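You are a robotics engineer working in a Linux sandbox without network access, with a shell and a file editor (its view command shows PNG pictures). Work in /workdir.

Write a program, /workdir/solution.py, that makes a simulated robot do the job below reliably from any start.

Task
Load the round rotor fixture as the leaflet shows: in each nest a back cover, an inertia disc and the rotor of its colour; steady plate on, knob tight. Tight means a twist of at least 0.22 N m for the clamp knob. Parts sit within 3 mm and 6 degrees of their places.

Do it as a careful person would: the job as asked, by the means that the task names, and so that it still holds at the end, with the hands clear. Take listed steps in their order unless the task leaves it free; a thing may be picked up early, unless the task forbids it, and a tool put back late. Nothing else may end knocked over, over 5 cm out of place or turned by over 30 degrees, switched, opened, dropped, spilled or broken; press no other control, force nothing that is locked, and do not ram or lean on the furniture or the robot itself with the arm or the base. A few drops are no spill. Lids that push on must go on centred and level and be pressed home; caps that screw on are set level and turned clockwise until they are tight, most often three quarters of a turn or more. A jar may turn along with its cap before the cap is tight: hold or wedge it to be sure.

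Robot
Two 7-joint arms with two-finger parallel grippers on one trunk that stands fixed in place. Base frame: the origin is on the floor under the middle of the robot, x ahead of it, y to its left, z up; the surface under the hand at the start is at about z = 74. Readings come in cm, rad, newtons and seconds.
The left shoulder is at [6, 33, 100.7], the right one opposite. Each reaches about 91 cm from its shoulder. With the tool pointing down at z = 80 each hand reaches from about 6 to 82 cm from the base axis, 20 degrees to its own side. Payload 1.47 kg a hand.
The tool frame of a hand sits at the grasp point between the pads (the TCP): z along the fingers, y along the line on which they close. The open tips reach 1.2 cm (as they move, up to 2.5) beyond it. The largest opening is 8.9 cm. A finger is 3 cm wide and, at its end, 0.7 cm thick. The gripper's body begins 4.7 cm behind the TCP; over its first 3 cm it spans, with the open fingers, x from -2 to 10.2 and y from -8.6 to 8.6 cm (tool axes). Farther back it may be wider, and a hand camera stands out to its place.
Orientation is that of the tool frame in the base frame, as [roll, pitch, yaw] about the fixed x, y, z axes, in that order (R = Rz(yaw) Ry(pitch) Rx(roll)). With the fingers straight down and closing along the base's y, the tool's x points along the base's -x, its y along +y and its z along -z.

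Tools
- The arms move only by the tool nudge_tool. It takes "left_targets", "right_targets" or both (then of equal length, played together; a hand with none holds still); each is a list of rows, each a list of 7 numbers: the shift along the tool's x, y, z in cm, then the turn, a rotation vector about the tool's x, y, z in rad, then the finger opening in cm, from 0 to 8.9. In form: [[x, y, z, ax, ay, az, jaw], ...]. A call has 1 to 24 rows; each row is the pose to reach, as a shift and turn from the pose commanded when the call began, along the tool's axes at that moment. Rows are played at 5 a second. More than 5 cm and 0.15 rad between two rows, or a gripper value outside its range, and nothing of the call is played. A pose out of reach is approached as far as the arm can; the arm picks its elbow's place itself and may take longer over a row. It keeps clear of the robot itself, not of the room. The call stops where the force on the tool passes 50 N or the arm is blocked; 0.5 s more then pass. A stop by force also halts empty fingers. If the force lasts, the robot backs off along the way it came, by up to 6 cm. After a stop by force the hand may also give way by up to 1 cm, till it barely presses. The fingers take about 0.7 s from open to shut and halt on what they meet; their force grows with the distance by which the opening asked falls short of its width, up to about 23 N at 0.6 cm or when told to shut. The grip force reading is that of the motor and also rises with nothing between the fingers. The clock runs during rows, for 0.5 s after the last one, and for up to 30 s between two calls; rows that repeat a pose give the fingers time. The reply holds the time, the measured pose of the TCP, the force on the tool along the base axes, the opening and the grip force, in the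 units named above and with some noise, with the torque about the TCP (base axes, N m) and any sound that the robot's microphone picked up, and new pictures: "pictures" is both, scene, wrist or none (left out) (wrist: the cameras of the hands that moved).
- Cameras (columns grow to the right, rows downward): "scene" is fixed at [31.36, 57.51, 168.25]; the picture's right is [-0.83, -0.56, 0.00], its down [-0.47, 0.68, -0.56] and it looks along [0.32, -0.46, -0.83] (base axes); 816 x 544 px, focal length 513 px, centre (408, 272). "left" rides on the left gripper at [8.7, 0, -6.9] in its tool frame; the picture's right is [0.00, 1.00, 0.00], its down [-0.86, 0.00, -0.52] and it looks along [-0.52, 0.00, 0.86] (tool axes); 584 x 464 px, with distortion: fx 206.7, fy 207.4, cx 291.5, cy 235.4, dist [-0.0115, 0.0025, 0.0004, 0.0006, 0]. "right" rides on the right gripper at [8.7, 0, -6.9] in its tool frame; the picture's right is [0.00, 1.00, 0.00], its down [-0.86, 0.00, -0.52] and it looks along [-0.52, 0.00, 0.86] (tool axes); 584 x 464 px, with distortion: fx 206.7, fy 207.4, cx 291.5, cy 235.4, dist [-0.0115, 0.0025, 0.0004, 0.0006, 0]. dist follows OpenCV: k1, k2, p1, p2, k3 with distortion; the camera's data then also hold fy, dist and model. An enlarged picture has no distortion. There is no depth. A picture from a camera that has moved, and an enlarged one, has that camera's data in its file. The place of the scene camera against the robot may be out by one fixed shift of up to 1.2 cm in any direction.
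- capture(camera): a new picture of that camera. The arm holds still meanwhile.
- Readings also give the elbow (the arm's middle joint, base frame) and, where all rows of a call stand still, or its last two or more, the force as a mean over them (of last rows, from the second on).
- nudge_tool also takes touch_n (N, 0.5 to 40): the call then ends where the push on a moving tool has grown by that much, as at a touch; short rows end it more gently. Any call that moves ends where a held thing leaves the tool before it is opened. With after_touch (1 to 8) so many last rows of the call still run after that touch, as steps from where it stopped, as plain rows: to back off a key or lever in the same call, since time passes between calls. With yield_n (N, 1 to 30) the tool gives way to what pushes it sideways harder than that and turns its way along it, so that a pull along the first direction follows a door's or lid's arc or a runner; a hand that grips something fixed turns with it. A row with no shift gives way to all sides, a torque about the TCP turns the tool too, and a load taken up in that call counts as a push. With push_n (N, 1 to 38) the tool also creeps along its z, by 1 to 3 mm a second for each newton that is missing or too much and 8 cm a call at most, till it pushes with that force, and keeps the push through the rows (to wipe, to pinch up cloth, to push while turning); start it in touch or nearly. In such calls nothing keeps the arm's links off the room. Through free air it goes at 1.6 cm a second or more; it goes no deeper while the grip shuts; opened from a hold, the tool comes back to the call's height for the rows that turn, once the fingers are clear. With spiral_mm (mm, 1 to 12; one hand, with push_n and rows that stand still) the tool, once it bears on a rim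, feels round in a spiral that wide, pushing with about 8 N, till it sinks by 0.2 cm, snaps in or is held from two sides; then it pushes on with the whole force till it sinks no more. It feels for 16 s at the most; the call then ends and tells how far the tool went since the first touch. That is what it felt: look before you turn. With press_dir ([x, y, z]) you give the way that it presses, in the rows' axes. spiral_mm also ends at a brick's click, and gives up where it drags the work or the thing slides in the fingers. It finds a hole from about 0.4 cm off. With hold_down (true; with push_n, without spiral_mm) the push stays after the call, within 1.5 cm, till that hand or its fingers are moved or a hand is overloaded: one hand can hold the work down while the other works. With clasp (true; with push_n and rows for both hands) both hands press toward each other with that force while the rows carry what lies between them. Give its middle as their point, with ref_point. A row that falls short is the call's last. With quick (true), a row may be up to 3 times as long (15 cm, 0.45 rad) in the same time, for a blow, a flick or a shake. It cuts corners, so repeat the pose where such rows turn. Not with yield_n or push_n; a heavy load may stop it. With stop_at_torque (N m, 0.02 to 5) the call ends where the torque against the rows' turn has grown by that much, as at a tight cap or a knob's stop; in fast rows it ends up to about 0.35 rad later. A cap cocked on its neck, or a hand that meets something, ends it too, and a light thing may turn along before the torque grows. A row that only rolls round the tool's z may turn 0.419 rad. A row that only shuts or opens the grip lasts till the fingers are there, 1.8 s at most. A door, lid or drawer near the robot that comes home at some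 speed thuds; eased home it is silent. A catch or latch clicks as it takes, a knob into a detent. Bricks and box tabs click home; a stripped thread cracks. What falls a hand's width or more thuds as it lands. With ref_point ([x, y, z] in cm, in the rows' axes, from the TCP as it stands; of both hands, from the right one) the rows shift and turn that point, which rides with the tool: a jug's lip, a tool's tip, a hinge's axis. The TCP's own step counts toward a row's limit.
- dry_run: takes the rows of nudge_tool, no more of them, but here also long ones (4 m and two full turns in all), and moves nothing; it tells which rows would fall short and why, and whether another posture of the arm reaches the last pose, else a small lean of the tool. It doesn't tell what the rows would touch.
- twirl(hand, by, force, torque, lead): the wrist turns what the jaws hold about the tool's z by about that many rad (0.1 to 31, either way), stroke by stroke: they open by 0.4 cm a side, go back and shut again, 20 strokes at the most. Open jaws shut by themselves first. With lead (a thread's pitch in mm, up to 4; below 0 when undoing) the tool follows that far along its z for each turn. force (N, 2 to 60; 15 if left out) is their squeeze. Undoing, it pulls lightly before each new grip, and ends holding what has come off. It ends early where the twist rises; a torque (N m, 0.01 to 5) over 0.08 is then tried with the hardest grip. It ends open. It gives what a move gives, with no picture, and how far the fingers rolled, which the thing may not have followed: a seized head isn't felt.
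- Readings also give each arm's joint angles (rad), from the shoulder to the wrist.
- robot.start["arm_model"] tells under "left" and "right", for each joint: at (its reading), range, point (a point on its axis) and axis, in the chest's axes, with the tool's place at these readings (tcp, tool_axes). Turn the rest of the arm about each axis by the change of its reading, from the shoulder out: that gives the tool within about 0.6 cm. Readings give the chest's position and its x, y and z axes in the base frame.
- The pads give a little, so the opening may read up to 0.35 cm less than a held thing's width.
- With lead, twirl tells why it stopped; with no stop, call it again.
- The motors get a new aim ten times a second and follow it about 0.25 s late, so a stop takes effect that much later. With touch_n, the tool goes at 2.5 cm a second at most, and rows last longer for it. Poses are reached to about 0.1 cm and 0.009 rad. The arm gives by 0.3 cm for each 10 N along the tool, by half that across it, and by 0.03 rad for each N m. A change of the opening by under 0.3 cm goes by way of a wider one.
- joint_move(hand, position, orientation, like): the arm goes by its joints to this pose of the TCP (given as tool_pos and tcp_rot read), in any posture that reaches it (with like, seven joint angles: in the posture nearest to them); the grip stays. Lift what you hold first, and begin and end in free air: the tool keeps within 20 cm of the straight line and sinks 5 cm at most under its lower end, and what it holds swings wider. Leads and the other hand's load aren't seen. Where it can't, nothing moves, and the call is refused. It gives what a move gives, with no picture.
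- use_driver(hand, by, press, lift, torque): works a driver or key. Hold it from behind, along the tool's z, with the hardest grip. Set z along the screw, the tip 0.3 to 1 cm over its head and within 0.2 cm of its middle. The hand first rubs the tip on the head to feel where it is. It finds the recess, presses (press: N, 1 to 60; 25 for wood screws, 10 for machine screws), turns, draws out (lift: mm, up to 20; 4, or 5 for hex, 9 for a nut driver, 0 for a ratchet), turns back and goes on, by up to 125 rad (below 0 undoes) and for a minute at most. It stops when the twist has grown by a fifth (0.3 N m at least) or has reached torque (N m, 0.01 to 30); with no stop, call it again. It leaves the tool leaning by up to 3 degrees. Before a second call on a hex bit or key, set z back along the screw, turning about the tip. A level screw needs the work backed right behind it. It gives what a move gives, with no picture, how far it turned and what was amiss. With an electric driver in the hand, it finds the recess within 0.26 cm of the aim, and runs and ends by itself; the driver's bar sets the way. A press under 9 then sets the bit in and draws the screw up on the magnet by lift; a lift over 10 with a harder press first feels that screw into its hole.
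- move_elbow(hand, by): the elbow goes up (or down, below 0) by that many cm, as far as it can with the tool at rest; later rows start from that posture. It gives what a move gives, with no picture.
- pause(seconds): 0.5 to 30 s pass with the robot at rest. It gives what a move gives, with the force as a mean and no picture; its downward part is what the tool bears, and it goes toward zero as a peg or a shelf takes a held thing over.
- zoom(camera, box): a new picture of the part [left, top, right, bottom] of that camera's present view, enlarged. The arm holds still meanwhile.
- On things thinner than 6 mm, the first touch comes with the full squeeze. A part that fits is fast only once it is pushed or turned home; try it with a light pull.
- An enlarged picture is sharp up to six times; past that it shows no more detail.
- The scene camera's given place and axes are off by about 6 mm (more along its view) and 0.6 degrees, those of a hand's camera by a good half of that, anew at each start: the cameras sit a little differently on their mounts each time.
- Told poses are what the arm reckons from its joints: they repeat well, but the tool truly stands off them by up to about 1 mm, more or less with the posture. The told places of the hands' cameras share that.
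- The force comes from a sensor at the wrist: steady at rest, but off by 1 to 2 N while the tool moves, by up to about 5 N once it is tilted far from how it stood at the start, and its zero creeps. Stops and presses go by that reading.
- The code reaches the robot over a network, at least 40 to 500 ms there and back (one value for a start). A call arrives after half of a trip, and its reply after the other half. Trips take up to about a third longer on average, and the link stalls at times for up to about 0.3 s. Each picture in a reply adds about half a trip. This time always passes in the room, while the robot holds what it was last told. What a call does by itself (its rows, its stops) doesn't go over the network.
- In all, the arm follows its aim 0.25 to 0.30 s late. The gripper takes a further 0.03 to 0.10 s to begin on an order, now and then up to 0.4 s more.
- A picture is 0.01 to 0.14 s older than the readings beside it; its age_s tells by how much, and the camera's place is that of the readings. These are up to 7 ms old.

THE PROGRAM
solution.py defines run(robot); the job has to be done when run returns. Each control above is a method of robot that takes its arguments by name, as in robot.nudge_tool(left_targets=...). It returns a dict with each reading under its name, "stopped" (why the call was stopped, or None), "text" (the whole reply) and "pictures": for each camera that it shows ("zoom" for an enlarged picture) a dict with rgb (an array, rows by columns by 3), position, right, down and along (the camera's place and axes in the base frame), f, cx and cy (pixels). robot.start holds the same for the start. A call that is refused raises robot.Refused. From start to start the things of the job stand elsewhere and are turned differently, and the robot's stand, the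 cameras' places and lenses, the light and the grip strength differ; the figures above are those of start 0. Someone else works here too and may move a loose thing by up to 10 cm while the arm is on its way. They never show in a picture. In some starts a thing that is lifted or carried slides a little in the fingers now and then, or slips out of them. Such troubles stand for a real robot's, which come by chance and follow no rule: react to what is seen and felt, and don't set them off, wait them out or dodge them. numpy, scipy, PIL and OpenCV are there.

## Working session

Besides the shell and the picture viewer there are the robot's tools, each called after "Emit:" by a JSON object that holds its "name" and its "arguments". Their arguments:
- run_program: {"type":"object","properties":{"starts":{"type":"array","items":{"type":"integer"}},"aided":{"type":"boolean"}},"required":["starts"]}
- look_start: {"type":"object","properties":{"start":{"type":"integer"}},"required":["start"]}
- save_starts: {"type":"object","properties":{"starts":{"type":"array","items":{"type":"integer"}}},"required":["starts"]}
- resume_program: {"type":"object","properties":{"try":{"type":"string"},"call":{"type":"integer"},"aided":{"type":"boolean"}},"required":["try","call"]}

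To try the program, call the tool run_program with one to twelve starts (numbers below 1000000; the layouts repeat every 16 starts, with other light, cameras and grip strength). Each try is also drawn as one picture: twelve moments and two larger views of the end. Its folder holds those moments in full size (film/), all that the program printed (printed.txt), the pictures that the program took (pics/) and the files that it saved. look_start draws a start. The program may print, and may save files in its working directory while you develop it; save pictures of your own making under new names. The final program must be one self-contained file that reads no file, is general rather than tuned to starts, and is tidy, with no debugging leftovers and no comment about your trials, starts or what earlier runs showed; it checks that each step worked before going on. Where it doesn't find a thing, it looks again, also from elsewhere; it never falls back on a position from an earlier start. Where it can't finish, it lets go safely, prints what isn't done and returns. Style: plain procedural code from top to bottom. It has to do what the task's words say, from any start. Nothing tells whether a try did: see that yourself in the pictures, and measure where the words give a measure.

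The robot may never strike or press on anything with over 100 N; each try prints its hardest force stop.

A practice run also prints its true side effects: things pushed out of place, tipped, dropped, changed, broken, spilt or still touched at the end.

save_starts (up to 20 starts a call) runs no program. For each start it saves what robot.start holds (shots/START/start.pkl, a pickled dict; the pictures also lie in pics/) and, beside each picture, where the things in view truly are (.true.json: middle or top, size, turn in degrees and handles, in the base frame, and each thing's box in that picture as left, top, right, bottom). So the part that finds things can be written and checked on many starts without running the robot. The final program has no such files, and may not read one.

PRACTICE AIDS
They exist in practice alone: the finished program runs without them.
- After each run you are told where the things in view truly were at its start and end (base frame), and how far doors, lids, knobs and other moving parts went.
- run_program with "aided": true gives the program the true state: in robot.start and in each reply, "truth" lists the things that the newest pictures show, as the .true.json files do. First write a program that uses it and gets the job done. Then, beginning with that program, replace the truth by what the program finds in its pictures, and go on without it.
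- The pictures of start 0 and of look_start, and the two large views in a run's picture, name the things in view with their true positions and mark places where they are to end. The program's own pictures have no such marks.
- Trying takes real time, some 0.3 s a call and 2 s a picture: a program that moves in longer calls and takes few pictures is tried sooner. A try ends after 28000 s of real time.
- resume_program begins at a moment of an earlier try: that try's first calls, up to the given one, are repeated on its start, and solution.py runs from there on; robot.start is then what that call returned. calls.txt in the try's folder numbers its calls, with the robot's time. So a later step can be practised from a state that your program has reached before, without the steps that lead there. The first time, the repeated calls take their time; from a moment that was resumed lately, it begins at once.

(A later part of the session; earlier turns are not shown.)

```bash
cd /workdir; ls; cat dev/build.sh; cat src/a_head.py src/b_models.py
```

```text
dev
pics
runs
shots
show_truth.py
solution.py
src
start0
#!/bin/bash
cd /workdir
if [ "$1" = final ]; then cat src/[a-y]_*.py | grep -v '#DBG' > solution.py; else cat src/[a-z]_*.py > solution.py; fi
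python3 -c "import ast;ast.parse(open('solution.py').read())" && wc -l solution.py
"""Load the round rotor fixture: covers, discs, rotors, steady plate, clamp knob.

Lengths are in cm and angles in rad. A part's frame has its origin in the middle
of its underside and z along its axis. A hand's pose is [x, y, z, roll, pitch, yaw];
its yaw is the side on which the camera stands and is never wrapped.
"""
import cv2
import numpy as np
from scipy.optimize import least_squares
from scipy.spatial.transform import Rotation

PI = np.pi
UP = np.array([0, 0, 1.0])
SIDE = {'left': 1, 'right': -1}
COLOURS = ('yellow', 'red', 'blue')
NEST_RADIUS = 6.6
PLATTER_HEIGHT = 2.6
POST_SHOULDER = 9.9
STUD_TOP = 13.85
CORE_TOP = {'yellow': 6.8, 'red': 5.8, 'blue': 7.8}

# For each kind of part: how many there are, its height, the width at which it is gripped, how far
# above its underside the fingertips end, and how far behind their middle its axis stays.
PARTS = {'cover': (3, 1.8, 5.7, 0.62, 0.45), 'disc': (3, 1.4, 4.2, 0.55, 0.45), 'plate': (1, 2.2, 3.3, 0.95, 0),
         'knob': (1, 2.4, 3.5, 0.5, 0), **{colour: (1, 12.5, 1.2, 8.3, 0) for colour in COLOURS}}
COUNT, HEIGHT, WIDTH, GRIP_HEIGHT, INSET = ({kind: row[k] for kind, row in PARTS.items()} for k in range(5))

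BRIGHT = np.array([1, 1, 1]) / 3
DARK = -BRIGHT
EITHER = np.zeros(3)
WARM = np.array([1.0, 0, -1])
TINT = {'yellow': np.array([0.5, 0.5, -1]), 'red': np.array([1, -0.5, -0.5]),
        'blue': np.array([-0.7, -0.3, 1])}

readings = {}
hands = {'left': {}, 'right': {}}
things = []
room = {}


# Geometry

def rigid(x=0, y=0, z=0, roll=0, pitch=0, yaw=0):
    cr, cp, cy = np.cos([roll, pitch, yaw])
    sr, sp, sy = np.sin([roll, pitch, yaw])
    return np.array([[cy * cp, cy * sp * sr - sy * cr, cy * sp * cr + sy * sr, x],
                     [sy * cp, sy * sp * sr + cy * cr, sy * sp * cr - cy * sr, y],
                     [-sp, cp * sr, cp * cr, z],
                     [0, 0, 0, 1]])


def inverse(frame):
    return np.linalg.inv(frame)


def apply(frame, points):
    return np.asarray(points) @ frame[:3, :3].T + frame[:3, 3]


def wrap(angle, period=2 * PI):
    return (angle + period / 2) % period - period / 2


def heading(frame):
    return np.arctan2(frame[1, 0], frame[0, 0])


def toward(angle):
    return np.array([np.cos(angle), np.sin(angle), 0])


def apart(a, b):
    return np.hypot(a[0] - b[0], a[1] - b[1])


# The edges that each thing shows to an eye at a given place in the thing's frame. An edge is
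# a row: a point, its tangent, and how the colour on its left differs from that on its right.

def line(a, b, shade, count):
    a, b = np.array(a, float), np.array(b, float)
    along = (np.arange(count)[:, None] + 0.5) / count
    return np.c_[a + along * (b - a), np.tile(np.r_[(b - a) / np.linalg.norm(b - a), shade], (count, 1))]


def arc(centre, radius, shade, count, middle=0, half=PI):
    a = middle + half * (2 * (np.arange(count) + 0.5) / count - 1)
    c, s = np.cos(a), np.sin(a)
    return np.c_[centre + radius * np.c_[c, s, 0 * a], -s, c, 0 * a, np.tile(shade, (count, 1))]


def moved(frame, edges):
    return np.c_[apply(frame, edges[:, :3]), edges[:, 3:6] @ frame[:3, :3].T, edges[:, 6:]]


def facing(eye, radius):
    """The direction of the eye from a cylinder's axis, and half of the arc that faces it."""
    return np.arctan2(eye[1], eye[0]), np.arccos(min(1, radius / (np.hypot(eye[0], eye[1]) + 1e-6)))


def flanks(eye, radius, low, high, shade, count):
    a, half = facing(eye, radius)
    if half < 0.5:
        return np.zeros((0, 9))
    left, right = radius * toward(a + half), radius * toward(a - half)
    return np.r_[line(left + low * UP, left + high * UP, shade, count),
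                 line(right + high * UP, right + low * UP, shade, count)]


def fixture_edges(eye):
    edges = []
    for nest, colour in enumerate(COLOURS):
        for side in range(4):
            rib = rigid(yaw=nest * 2 * PI / 3) @ rigid(NEST_RADIUS) @ rigid(yaw=side * PI / 2) @ rigid(3.18)
            for face in (rib, rib @ rigid(yaw=PI)):
                x, _, z = apply(inverse(face), eye)
                out, up = max((0.25, 0), (0.25, 0.33), (0.09, 0.5), key=lambda p: p[0] + (0.25 - x) / z * p[1])
                edges.append(moved(face, line([out, -1.7, up], [out, 1.7, up], TINT[colour], 6)))
    return np.concatenate(edges)


def cover_edges(eye):
    edges = [arc(1.29 * UP, 0.873, DARK, 12), arc(1.29 * UP, 0.698, BRIGHT, 12)]
    for side in range(4):
        turn = rigid(yaw=side * PI / 2)
        edges.append(moved(turn, np.r_[arc([2.25, 2.25, 1.8], 0.255, DARK, 12),
                                       line([2.82, -2.2, 1.8], [2.82, 2.2, 1.8], WARM, 10)]))
    return np.concatenate(edges)


def disc_edges(eye):
    a, half = facing(eye, 2.1)
    return np.r_[arc(1.4 * UP, 0.71, BRIGHT, 32), arc(1.4 * UP, 0.581, DARK, 12, a, 1.2),
                 arc(1.3 * UP, 2.096, DARK, 28, a + PI, PI - half), arc(0.07 * UP, 2.096, DARK, 16, a, half)]


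def knob_edges(eye):
    corners = [(1.596 if k % 2 else 1.892) * toward(k * PI / 8) for k in range(17)]
    edges = []
    for a, b in zip(corners, corners[1:]):
        wall_seen = np.cross(b - a, UP) @ (eye - a) > 0
        near = (a + b) @ (eye - a) / np.hypot(*(eye - a)[:2])
        if near > 1 if wall_seen else near < 1:
            height = 0.29 if wall_seen else 2.37
            edges.append(line(a + height * UP, b + height * UP, DARK + 0.5 * WARM, 4))
    return np.concatenate(edges)


def plate_edges(eye):
    edges = [arc(2.2 * UP, 0.617, DARK, 12), arc(2.2 * UP, 1.648, BRIGHT + WARM, 8, facing(eye, 1)[0] + PI, 1.3)]
    centre = np.array([NEST_RADIUS, 0, 0.72])
    for arm in range(3):
        turn = rigid(yaw=arm * 2 * PI / 3)
        a, half = facing(apply(inverse(turn), eye) - centre, 1.39)
        rim = arc(centre, 1.39, TINT['yellow'], 24, 0, 2.3)
        rim[(rim[:, :3] - centre) @ toward(a) > 1.39 * np.cos(half), 2] = 0.2
        edges.append(moved(turn, np.r_[rim, arc(centre, 0.68, -TINT['yellow'], 8, a, 1.2),
                                       line([5, 0.74, 0.72], [2.4, 0.74, 0.72], BRIGHT + WARM, 4),
                                       line([2.4, -0.74, 0.72], [5, -0.74, 0.72], BRIGHT + WARM, 4)]))
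    return np.concatenate(edges)


def rotor_edges(eye, colour):
    a, half = facing(eye, 0.6)
    tint = TINT[colour]
    return np.r_[arc(12.5 * UP, 0.418, tint, 20), flanks(eye, 0.609, 8.5, 9.6, tint, 4),
                 arc(8.4 * UP, 0.609, tint, 8, a, 0.7 * half), arc(9.81 * UP, 0.609, -tint, 8, a, 0.7 * half),
                 flanks(eye, 1.42, 3, CORE_TOP[colour] - 0.4, EITHER, 6),
                 arc(2.93 * UP, 1.42, EITHER, 10, a, 0.7 * facing(eye, 1.42)[1])]


def holder_edges(eye):
    corners = np.array([[9, -3, 0], [9, 3, 0], [-9, 3, 0], [-9, -3, 0], [9, -3, 0]])
    edges = []
    for a, b in zip(corners, corners[1:]):
        lift = 0.05 * UP if np.cross(b - a, UP) @ (eye - a) > 0 else 2.87 * UP
        edges.append(line(a + lift, b + lift, WARM, int(apart(a, b))))
    return np.concatenate(edges)


def edges_of(kind, eye):
    if kind in COLOURS:
        return rotor_edges(eye, kind)
    return {'fixture': fixture_edges, 'cover': cover_edges, 'disc': disc_edges,
            'knob': knob_edges, 'plate': plate_edges, 'holder': holder_edges}[kind](eye)


# The room that things and hands take up: convex solids, each given by points on its surface.

def block(x0, x1, y0, y1, z0, z1):
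    axes = [np.linspace(a, b, int(np.ceil(abs(b - a))) + 1) for a, b in ((x0, x1), (y0, y1), (z0, z1))]
    points = np.stack(np.meshgrid(*axes), axis=-1).reshape(-1, 3)
    return points[((points == points.min(0)) | (points == points.max(0))).any(1)]


def drum(radius, low, high):
    rim = arc(0 * UP, radius, EITHER, max(10, int(7 * radius)))[:, :3]
    return np.concatenate([rim + z * UP for z in np.linspace(low, high, int(high - low) + 2)])


def solids_of(kind):
    if kind in COLOURS:
        return [drum(0.6, 0, 12.5), drum(1.43, 2.4, CORE_TOP[kind])]
    if kind == 'plate':
        arm = [block(1, 6, -0.75, 0.75, 0, 0.75), drum(1.4, 0, 0.75) + [NEST_RADIUS, 0, 0]]
        return [drum(1.65, 0, 2.2)] + [apply(rigid(yaw=k * 2 * PI / 3), s) for k in range(3) for s in arm]
    if kind == 'fixture':
        ribs = [apply(rigid(yaw=k * 2 * PI / 3) @ rigid(NEST_RADIUS) @ rigid(yaw=side * PI / 2),
                      block(2.93, 3.43, -2, 2, 0, 0.5)) for k in range(3) for side in range(4)]
        return ribs + [block(-11.5, 11.5, -11.5, 11.5, -PLATTER_HEIGHT, -1.6), drum(10.9, -1.6, 0),
                       drum(1, 0, POST_SHOULDER), drum(0.5, POST_SHOULDER, STUD_TOP)]
    return {'cover': [block(-2.85, 2.85, -2.85, 2.85, 0, 1.8)], 'disc': [drum(2.1, 0, 1.4)],
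            'knob': [drum(1.9, 0, 2.4)], 'holder': [block(-9, 9, -3, 3, 0, 2.9)]}[kind]


def solids_at(kind, frame):
    return [apply(frame, solid) for solid in solids_of(kind)]


def tip_depth(gap):
    """How far the fingertips reach beyond the TCP."""
    return np.sqrt(5.5 ** 2 - (gap / 2 - 0.904) ** 2) - 2.944


def gripper_solids(gap):
    half, tip = gap / 2, tip_depth(gap)
    knuckle = 5.4 + 0.72 * half
    finger = [block(-1.6, 1.6, half, half + 0.7, tip - 1.2, tip),
              block(-1.6, 1.6, half, half + 1.3, tip - 4.5, tip - 1.2),
              block(-1.6, 1.6, half + 0.7, half + 2.5, -4.4, tip - 3),
              block(-1.6, 1.6, half + 0.7, (half + 2.5 + knuckle) / 2, -4.4, -2.5),
              block(-1.6, 1.6, 2, knuckle, -8, -4)]
    body = [block(-2, 2, -5.1, 5.1, -6, -4.4), block(-3.75, 3.75, -5.1, 5.1, -16, -6),
            block(-5.6, -3.75, -1.6, 1.6, -11.9, -8.2), block(3.75, 10.9, -1.8, 1.8, -10, -6.3)]
    return finger + [solid * [1, -1, 1] for solid in finger] + body
```

```bash
cd /workdir; cat src/c_vision.py src/d_space.py
```

```text
# Finding things in a picture

# The turn after which a thing looks the same, and how far from its axis that shows.
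SYMMETRY = {'fixture': (2 * PI, 8), 'cover': (PI / 2, 3.2), 'knob': (PI / 4, 1.9), 'plate': (2 * PI / 3, 6.6),
            'holder': (PI, 7)}


def make_view(pictures, tool, mount):
    """Join enlarged pictures that were taken from one place into one view."""
    focal = pictures[0]['f']
    corners = [(np.array([[0, 0], p['rgb'].shape[1::-1]]) - [p['cx'], p['cy']]) * focal / p['f'] for p in pictures]
    centre = -np.min(corners, axis=(0, 1))
    size = tuple(np.round(np.max(corners, axis=(0, 1)) + centre).astype(int).tolist())
    image = np.zeros((size[1], size[0], 3), np.float32)
    hidden = np.ones(image.shape[:2], np.uint8)
    for p in pictures:
        scale = focal / p['f']
        warp = np.c_[scale * np.eye(2), centre - scale * np.array([p['cx'], p['cy']])]
        covered = cv2.warpAffine(np.ones(p['rgb'].shape[:2], np.float32), warp, size) > 0.99
        image[covered] = cv2.warpAffine(p['rgb'].astype(np.float32), warp, size)[covered]
        hidden[covered] = 0
    return {'image': cv2.GaussianBlur(image, (0, 0), 0.8), 'hidden': hidden, 'focal': focal, 'centre': centre,
            'tool': tool, 'camera': tool @ mount}


def project(view, points):
    local = (points - view['camera'][:3, 3]) @ view['camera'][:3, :3]
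    return view['centre'] + view['focal'] * local[..., :2] / np.maximum(local[..., 2:], 0.5)


def pixels_per_cm(view, point):
    return view['focal'] / max((point - view['camera'][:3, 3]) @ view['camera'][:3, 2], 3)


def sample(image, places, outside=0):
    grid = places.astype(np.float32).reshape(len(places), -1, 2)
    values = cv2.remap(image, grid, None, cv2.INTER_LINEAR, borderValue=(outside,) * 3)
    return values.reshape(places.shape[:-1] + image.shape[2:])


def expected_edges(view, kind, frame):
    """A thing's edge points in the base frame, their normals in the picture and their shades."""
    edges = moved(frame, edges_of(kind, apply(inverse(frame), view['camera'][:3, 3])))
    along = project(view, edges[:, :3] + 0.01 * edges[:, 3:6]) - project(view, edges[:, :3])
    along /= np.linalg.norm(along, axis=1, keepdims=True) + 1e-9
    return edges[:, :3], np.c_[along[:, 1], -along[:, 0]], edges[:, 6:]


def scan(view, kind, rest, low, high, step, count):
    """The best places of a thing that lies in the pose `rest`, over all shifts in a box and all turns."""
    low, high = np.array(low, float), np.array(high, float)
    blur = 0.3 * step * pixels_per_cm(view, np.r_[(low + high) / 2, rest[2, 3]])
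    shades = np.log(cv2.GaussianBlur(view['image'], (0, 0), blur) + 12)
    shades[view['hidden'] > 0] = np.nan
    period, radius = SYMMETRY.get(kind, (2 * PI, 0)) if rest[2, 2] ** 2 > 0.5 else (2 * PI, 4)
    yaws = np.linspace(0, period, int(period * radius / (1.2 * step)) + 1, endpoint=False)
    tiles = np.ceil((high - low) / 11).astype(int)
    size = (high - low) / tiles
    dx, dy = np.meshgrid(*[np.arange(-s / 2, (s + step) / 2, step) for s in size])
    shifts = np.c_[dx.ravel(), dy.ravel(), np.zeros(dx.size)]
    found = []
    for tile in np.ndindex(*tiles):
        middle = low + (np.array(tile) + 0.5) * size
        for yaw in yaws:
            frame = rigid(*middle, yaw=yaw) @ rest
            points, normals, weights = expected_edges(view, kind, frame)
            offsets = 0.6 * step * pixels_per_cm(view, points.mean(0)) * normals
            alive = shifts
            for every, keep in ((len(points) // 14 | 1, 40), (1, 2)):
                places = project(view, points[::every] + alive[:, None])
                rise = sample(shades, places + offsets[::every], np.nan) - sample(shades, places - offsets[::every], np.nan)
                votes = np.nan_to_num(np.einsum('snc,nc->sn', rise, weights[::every]) / 0.2)
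                scores = votes.clip(-1, 1).mean(1)
                order = np.argsort(-scores)[:keep]
                alive = alive[order]
            found += [(scores[k], rigid(*shift) @ frame) for k, shift in zip(order, alive)]
    best = []
    for score, frame in sorted(found, key=lambda f: -f[0]):
        if len(best) < count and score > 0.2 and all(apart(frame[:, 3], other[:, 3]) > 2 for other in best):
            best.append(frame)
    return best


def nearest_edges(view, points, normals, weights, reach):
    """For each point the place of the strongest fitting edge along its normal, and whether there is one."""
    places = project(view, points)
    steps = np.arange(-reach - 2, reach + 2.1, 0.5)
    across = places[:, None] + steps[:, None] * normals[:, None]
    along = normals[:, None, ::-1] * [1.5, -1.5]
    colours = sum(sample(view['image'], across + k * along) for k in (-1, 0, 1)) / 3
    change = (colours[:, 4:] - colours[:, :-4]) / (colours.mean(1, keepdims=True) + 10)
    rise = np.einsum('nsc,nc->ns', change, weights)
    either = ~weights.any(axis=1)
    rise[either] = abs(change[either]).mean(2)
    steps = steps[2:-2]
    peak = (rise[:, 1:-1] >= rise[:, 2:]) & (rise[:, 1:-1] >= rise[:, :-2])
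    best = np.argmax((rise * np.exp(-0.5 * (steps / reach) ** 2))[:, 1:-1] * peak, axis=1)
    rows = np.arange(len(best))
    a, b, c = (rise[rows, best + k] for k in range(3))
    shift = steps[best + 1] + 0.5 * np.clip(0.5 * (a - c) / np.minimum(a - 2 * b + c, -1e-6), -1, 1)
    in_sight = sample(view['hidden'], places[:, None], 1)[:, 0] == 0
    return places + shift[:, None] * normals, in_sight & peak[rows, best] & (b > 0.05), in_sight


def fit(view, kind, guess, slack, doubt):
    """Fit a thing's edges to a view, from a guess that is good to `doubt` cm.

    `slack` tells how far it may shift and turn in its own axes. The result holds its frame and
    the share of the edges in sight that were found where they belong.
    """
    slack = np.array(slack, float)
    middle = expected_edges(view, kind, guess)[0].mean(0)
    pivot = rigid(z=apply(inverse(guess), middle)[2])
    scale = pixels_per_cm(view, middle)
    change = np.zeros(6)

    def frame_for(values):
        return guess @ pivot @ rigid(*values) @ inverse(pivot)

    for reach in np.geomspace(max(doubt * scale, 2.5), 2, 5):
        frame = frame_for(change)
        points, normals, weights = expected_edges(view, kind, frame)
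        seen, good, in_sight = nearest_edges(view, points, normals, weights, reach)
        own, seen, normals = apply(inverse(frame), points[good]), seen[good], normals[good]

        def misses(values):
            return ((project(view, apply(frame_for(values), own)) - seen) * normals).sum(1)

        for _ in range(3):
            miss = misses(change)
            slope = np.stack([misses(change + 1e-5 * e) - miss for e in np.eye(6)], axis=1) / 1e-5
            trust = 1 / (1 + (4 * miss / reach) ** 2)
            change = change - np.linalg.solve(slope.T @ (slope * trust[:, None]) + np.diag(slack ** -2),
                                              slope.T @ (trust * miss) + change / slack ** 2)
    close = abs(misses(change)) < max(0.8, 0.035 * scale)
    return {'kind': kind, 'frame': frame_for(change), 'quality': close.sum() / max(in_sight.sum(), 0.6 * len(points)),
            'points': own[close], 'seen': seen[close], 'normals': normals[close]}


def solve_mount(sightings, mount, fixture):
    """The camera's true place on its hand, and the fixture's frame, from views of the ribs."""
    def frames(values):
        return mount @ rigid(*values[:6]), fixture @ rigid(*values[6:9], yaw=values[9])

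    def misses(values):
        camera, frame = frames(values)
        rows = [((project(dict(view, camera=view['tool'] @ camera), apply(frame, match['points'])) - match['seen'])
                 * match['normals']).sum(1) for view, match in sightings]
        return np.concatenate(rows + [values * [4, 4, 4, 200, 200, 200, 0, 0, 10, 0]])

    solution = least_squares(misses, np.zeros(10), x_scale=[1, 1, 1, 0.03, 0.03, 0.03, 1, 1, 1, 0.1])
    return *frames(solution.x), np.median(abs(solution.fun))


# Where the hands can go

CELL = 0.25
MAP_CORNER = np.array([10, -80])
MAP_SHAPE = (400, 640)


def cells(points):
    return ((points[..., :2] - MAP_CORNER) / CELL).round().astype(int).clip(0, np.array(MAP_SHAPE) - 1)


def widened(heights, margin):
    size = 2 * round(margin / CELL) + 1
    return cv2.dilate(heights, cv2.getStructuringElement(cv2.MORPH_ELLIPSE, (size, size)))


def height_map(without=None):
    """The height of whatever stands on each spot of the table."""
    solids = solids_at('fixture', room['fixture'])
    for thing in things:
        if thing is not without:
            solids += solids_at(thing['kind'], thing['frame'])
    heights = np.full(MAP_SHAPE, room['table'], np.float32)
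    for solid in sorted(solids, key=lambda s: s[:, 2].max()):
        hull = cv2.convexHull(cells(solid)[:, ::-1].astype(np.int32))
        cv2.fillConvexPoly(heights, hull, float(solid[:, 2].max()))
    return np.maximum(heights, room['backdrop'])


def clearance(heights, points):
    index = cells(points)
    return (points[..., 2] - heights[index[..., 0], index[..., 1]]).min()


def shoulder(hand):
    return np.array([6, 33 * SIDE[hand], 0]) + readings['chest position']


def bearing(hand, point):
    away = point[:2] - shoulder(hand)[:2]
    return np.arctan2(away[1], away[0])


def hand_pose(hand, tool):
    """The pose that gives a tool frame, with the wrist rolled as little as it can be."""
    ahead = bearing(hand, tool[:3, 3])
    return np.r_[tool[:3, 3], PI + wrap(np.arctan2(tool[2, 1], tool[2, 2]) - PI), -np.arcsin(tool[2, 0]),
                 ahead + wrap(heading(tool) - ahead)]


def upright(x, y, z, yaw, tilt=0):
    return np.array([x, y, z, PI, -tilt, yaw])


def raised(pose, by):
    return pose + [0, 0, by, 0, 0, 0]


def spare_reach(hand, pose):
    """How much farther the arm could stretch; below 0 for a pose that it cannot or should not take."""
    axis = rigid(*pose)[:3, 2]
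    arm = pose[:3] - 24.7 * axis - shoulder(hand)
    along = arm @ axis
    length = np.hypot(along, np.linalg.norm(arm - along * axis) - 7.6)
    roll = abs(pose[5] - bearing(hand, pose))
    return min(64.2 - length, length - 22, 20 * (2.78 - roll), pose[1] * SIDE[hand] + 22, pose[0] - 26)


def headroom(hand, pose, wanted):
    """How much of a wanted lift stays within reach."""
    while wanted > 0 and spare_reach(hand, raised(pose, wanted)) < 0:
        wanted -= 0.5
    return max(wanted, 0)


def between(start, end, step, turn):
    count = max(np.linalg.norm((end - start)[:3]) / step, np.linalg.norm((end - start)[3:]) / turn, 1)
    return np.linspace(start, end, int(np.ceil(count - 1e-6)) + 1)[1:]


def route(hand, goal):
    """Waypoints of a short and low way to a pose, or None where none is free."""
    state = hands[hand]
    start = state['aim']
    body = gripper_solids(state['gap'])
    if state['load']:
        body += solids_at(state['load']['kind'], state['load']['frame'])
    body = np.concatenate(body)
    heights = widened(height_map(), 1)
    detours = [None] + [(x, y, share) for x in range(34, 78, 7) for y in range(-42, 43, 7) for share in (0.1, 0.5, 0.9)]
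    ways = []
    for level in max(start[2], goal[2]) + np.array([0, 1.5, 3, 5, 8, 11, 14, 18, 24]):
        first, last = (raised(pose, headroom(hand, pose, level - pose[2])) for pose in (start, goal))
        for detour in detours:
            way = [first, last]
            if detour:
                way.insert(1, np.r_[detour[:2], level, (first + detour[2] * (last - first))[3:]])
            length = sum(apart(a, b) for a, b in zip(way, way[1:]))
            ways.append((length + 2 * level + 3 * len(way), way))
    for _, way in sorted(ways, key=lambda w: w[0]):
        poses = np.concatenate([between(a, b, 1, 0.1) for a, b in zip(way, way[1:])])
        poses = np.concatenate([poses[k::8] for k in (0, 4, 2, 6, 1, 3, 5, 7)])
        if all(spare_reach(hand, pose) > -0.3 and clearance(heights, apply(rigid(*pose), body)) > 1 for pose in poses):
            return way + [goal]
    return None
```

```bash
cd /workdir; cat src/e_motion.py src/f_find.py
```

```text
# Moving and looking

def note(reply):
    readings.update(reply)
    for hand, state in hands.items():
        state['gap'] = readings[hand + '_finger_gap']
    return reply['stopped']


def measured(hand):
    pose = np.r_[readings[hand + '_tool_pos'], readings[hand + '_tcp_rot']]
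    yaw = bearing(hand, pose) + SIDE[hand] * readings[hand + '_joint angles'][6]
    pose[3], pose[5] = PI + wrap(pose[3] - PI), yaw + wrap(pose[5] - yaw)
    return pose


def move(robot, hand, waypoints, step=4, turn=0.14, **options):
    """Go through poses along straight lines. True if the hand got to the last one."""
    state = hands[hand]
    corners = [state['aim']] + list(waypoints)
    poses = np.concatenate([between(a, b, step, turn) for a, b in zip(corners, corners[1:])])
    for first in range(0, len(poses), 24):
        batch = poses[first:first + 24]
        shifts = [inverse(rigid(*state['aim'])) @ rigid(*pose) for pose in batch]
        rows = [np.r_[s[:3, 3], Rotation.from_matrix(s[:3, :3]).as_rotvec(), state['jaw']].tolist() for s in shifts]
        stopped = note(robot.nudge_tool(**{hand + '_targets': rows}, **options))
        miss = measured(hand) - batch[-1]
        if stopped or np.linalg.norm(miss[:3]) > 0.6 or np.linalg.norm(miss[3:]) > 0.05:
            if 'touch_n' not in options or 'as much as' not in (stopped or ''): say('STOP', hand, stopped, batch[-1], miss)  #DBG
            state['aim'] = measured(hand)
            return False
        state['aim'] = batch[-1] + 0.3 * miss
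    return True


def set_jaws(robot, hand, opening):
    hands[hand]['jaw'] = float(min(opening, 8.9))
    move(robot, hand, [hands[hand]['aim']] * 2)


def lift(robot, hand, by, step=2):
    aim = hands[hand]['aim']
    return move(robot, hand, [raised(aim, headroom(hand, aim, by))], step)


def travel(robot, hand, goal):
    """Go to a pose along a free way, with the other hand parked. True if the hand got there."""
    other = 'right' if hand == 'left' else 'left'
    if hands[other]['aim'][1] * SIDE[other] < 30 or hands[other]['aim'][2] < 100:
        park(robot, other)
    return go(robot, hand, goal)


def go(robot, hand, goal):
    way = route(hand, goal)
    say('go', hand, goal, 'via', *([w[:3].round(0) for w in way[:-1]] if way else ['NO ROUTE']))  #DBG
    return way is not None and move(robot, hand, way, 2.5 if hands[hand]['load'] else 4)


def park(robot, hand):
    for _ in range(3):
        if go(robot, hand, upright(34, 44 * SIDE[hand], 106, 0)):
            return
        lift(robot, hand, 4)
    raise RuntimeError(f'the {hand} hand finds no way out')


def look(robot, hand, points, margin=0, zoom=None):
    """A view of some points from the hand's camera, as large as fits into one picture or at a given zoom."""
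    note(robot.pause(seconds=0.5))
    state = hands[hand]
    tool = rigid(*measured(hand))
    lens = state['lens']
    plain = {'camera': tool @ state['mount'], 'focal': lens['f'], 'centre': np.array([lens['cx'], lens['cy']])}
    size = np.array(lens['rgb'].shape[1::-1])
    places = project(plain, points)
    border = margin * pixels_per_cm(plain, points.mean(0))
    low, high = (places.min(0) - border).clip(0, size - 20), (places.max(0) + border).clip(20, size)
    tile = size / (zoom or min(6, (size / (high - low)).min()))
    count = np.ceil((high - low) / tile - 1e-6).astype(int)
    pictures = []
    for index in np.ndindex(*count):
        middle = ((low + high) / 2 + 0.97 * tile * (np.array(index) - (count - 1) / 2)).clip(tile / 2, size - tile / 2)
        box = np.r_[middle - tile / 2, middle + tile / 2].round().astype(int).tolist()
        pictures.append(robot.zoom(camera=hand, box=box)['pictures']['zoom'])
    view = make_view(pictures, tool, state['mount'])
    view['log'] = log_view(hand, pictures, tool)  #DBG
    return hiding(view, [apply(tool, solid) for solid in gripper_solids(state['gap'])])


def hiding(view, solids, level=0):
    """The view without what lies behind those portions of some solids that are above a level."""
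    hidden = view['hidden'].copy()
    for solid in solids:
        depth = (solid - view['camera'][:3, 3]) @ view['camera'][:3, 2]
        points = solid[(solid[:, 2] > level) & (depth > 1)]
        if len(points) > 2:
            cv2.fillConvexPoly(hidden, cv2.convexHull(project(view, points).round().astype(np.int32)), 1)
    return dict(view, hidden=hidden)


def unobstructed(view, level, without=None, more=()):
    """The view without what the post, known things and further solids hide of a thing at a level."""
    solids = solids_at('fixture', room['fixture'])[-2:] + list(more)
    for thing in things:
        if thing is not without:
            solids += solids_at(thing['kind'], thing['frame'])
    return hiding(view, solids, level)


# Taking stock

FLAT = (1, 1, 0.02, 1e-3, 1e-3, 0.3)
FREE = (0.5, 0.5, 0.5, 0.1, 0.1, 0.1)
LOOKOUTS = ((49, 32, 118, PI / 2), (42, 14, 118, 2.5), (52, 12, 114, -PI / 2), (55, 20, 105, 0.5))
SURE = 0.55


def lookout(hand, index):
    x, y, z, yaw = LOOKOUTS[index]
    return upright(x, y * SIDE[hand], z, yaw * SIDE[hand], 0.5 if abs(yaw) < 1 else 0)


def work_area(hand):
    near, far = sorted((-16 * SIDE[hand], 60 * SIDE[hand]))
    return np.array([26, near]), np.array([85, far])


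def overview(robot, hand):
    low, high = work_area(hand)
    return look(robot, hand, block(low[0], high[0], low[1], high[1], room['table'], room['table']), zoom=3)


def hue_fits(view, match):
    """False for a rotor whose band has another colour than the one it was taken for."""
    if match['kind'] not in COLOURS:
        return True
    frame = match['frame']
    a, _ = facing(apply(inverse(frame), view['camera'][:3, 3]), 0.6)
    band = np.concatenate([arc(z * UP, 0.6, EITHER, 5, a, 0.5)[:, :3] for z in (8.8, 9.1, 9.4)])
    red, green, blue = np.median(sample(view['image'], project(view, apply(frame, band))[None])[0], axis=0)
    return match['kind'] == ('blue' if blue > red else 'yellow' if green - blue > red - green else 'red')


def refind(view, kind, frame, within, slack=FLAT):
    """The best match of a thing near a frame, lying as it does there; None if there is no good one."""
    rest = rigid(-frame[0, 3], -frame[1, 3]) @ frame
    guesses = scan(view, kind, rest, frame[:2, 3] - within, frame[:2, 3] + within, 0.2 if within < 1.5 else 0.4, 1)
    matches = [fit(view, kind, guess, slack, 0.3) for guess in guesses]
    good = [m for m in matches if m['quality'] > SURE and hue_fits(view, m)]
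    return good[0] if good else None


def detect(view, kind, rest, low, high):
    matches = [refind(view, kind, guess, 0.7) for guess in scan(view, kind, rest, low, high, 0.5, 7)]
    return sorted(filter(None, matches), key=lambda m: -m['quality'])


def find_fixture(robot):
    for index in range(len(LOOKOUTS)):
        for hand in hands:
            if not move(robot, hand, [lookout(hand, index)]):
                continue
            view = overview(robot, hand)
            hands[hand]['overview'] = view
            found = detect(view, 'fixture', rigid(z=room['table'] + PLATTER_HEIGHT), [42, -22], [76, 22])
            move(robot, hand, [lookout(hand, 0)])
            if found:
                room['fixture'] = found[0]['frame']
                return
    raise RuntimeError('the fixture was not found')


def calibrate(robot, hand):
    """Learn how the hand's camera really sits, and where the fixture is, from views all round it."""
    state = hands[hand]
    centre = room['fixture'][:3, 3]
    views = [state['overview']]
    for roll, tilt in ((2, -0.3), (0.7, 0.3), (-0.8, 0.3), (-2.2, 0)):
        yaw = bearing(hand, centre) + roll * SIDE[hand]
        pose = upright(*(centre + (2 - 25 * tilt) * toward(yaw) + 21 * UP), yaw, tilt)
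        while spare_reach(hand, pose) < 2:
            pose[:3] -= toward(bearing(hand, pose))
        if travel(robot, hand, pose):
            views.append(look(robot, hand, drum(10.5, 0, 0) + centre))
    sightings = [(view, refind(view, 'fixture', room['fixture'], 2, (1, 1, 1, 0.03, 0.03, 0.1))) for view in views]
    sightings = [(view, match) for view, match in sightings if match]
    if len(sightings) < 4:
        raise RuntimeError(f'the {hand} camera does not see the nests')
    state['mount'], state['fixture'], error = solve_mount(sightings, state['mount'], room['fixture'])
    say('calibrated', hand, len(sightings), state['mount'][:3, 3], state['fixture'][:3, 3], heading(state['fixture']), error)  #DBG
    if error > 1:
        raise RuntimeError(f'the views of the {hand} camera do not agree')
    state['overview']['camera'] = state['overview']['tool'] @ state['mount']


def map_table(views):
    """Note where the table top is, and how high the leaflet that leans back behind the fixture may be."""
    grid = np.stack(np.meshgrid(*map(np.arange, MAP_SHAPE), indexing='ij'), axis=-1) * CELL + MAP_CORNER
    ground = np.dstack([grid, np.full(MAP_SHAPE, room['table'])])
    table, seen = np.zeros((2,) + MAP_SHAPE, bool)
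    for view in views:
        places = project(view, ground)
        in_sight = sample(view['hidden'], places, 1) == 0
        blueness = np.log(sample(view['image'], places) + 12) @ -WARM
        usual = np.median(blueness[in_sight & (abs(grid[..., 0] - 50) < 20) & (abs(grid[..., 1]) < 50)])
        table |= in_sight & (abs(blueness - usual) < 0.17)
        seen |= in_sight
    table |= (abs(apply(inverse(room['fixture']), ground)[..., :2]) < 12).all(axis=-1)
    table = cv2.medianBlur(table.astype(np.uint8), 5)
    disc = cv2.getStructuringElement(cv2.MORPH_ELLIPSE, (45, 45))
    room['top'] = cv2.morphologyEx(table, cv2.MORPH_CLOSE, disc) > 0
    covered = (widened((~room['top']).astype(np.uint8), 2.5) > table) & (grid[..., 0] > room['fixture'][0, 3])
    depth = np.cumsum(covered & seen, axis=0) * CELL * covered
    room['backdrop'] = (room['table'] + np.minimum(1.4 * depth, 27)).astype(np.float32)


def remember(match):
    """Put a sighting into the list of things, in place of what it shows to be out of date."""
    kind = match['kind']
    same = [t for t in things if t['kind'] == kind]
    near = [t for t in same if apart(t['frame'][:, 3], match['frame'][:, 3]) < 2.5]
    if any(t['home'] for t in near):
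        return
    loose = [t for t in same if not t['home']]
    stale = near or loose[:max(0, len(same) + 1 - COUNT.get(kind, 1))]
    if stale or len(same) < COUNT.get(kind, 1):
        forget(*stale)
        things.append({'kind': kind, 'frame': match['frame'], 'home': False})


def forget(*gone):
    things[:] = [t for t in things if all(t is not g for g in gone)]


def take_stock(view, hand):
    low, high = work_area(hand)
    view = hiding(view, solids_at('fixture', room['fixture']))
    for kind in ('holder', *PARTS):
        rest = rigid(z=room['table'] + (0.6 if kind in COLOURS else 0))
        found = detect(view, kind, rest, low, high)[:COUNT.get(kind, 1)]
        for match in found:
            if apart(match['frame'][:, 3], room['fixture'][:, 3]) > 12:
                remember(match)
                say('  seen', hand, kind, match['frame'][:3, 3], '%.0f' % np.degrees(heading(match['frame'])), 'q %.2f' % match['quality'])  #DBG


def loose_things(kind):
    return [t for t in things if t['kind'] == kind and not t['home']]


def search(robot, kind, first):
    """Look over the table, from one place after another, till a loose part of a kind is known."""
    for index in range(len(LOOKOUTS)):
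        for hand in sorted(hands, key=lambda h: h != first):
            if travel(robot, hand, lookout(hand, index)):
                take_stock(overview(robot, hand), hand)
            if loose_things(kind):
                return
    raise RuntimeError('the part was not found')
```

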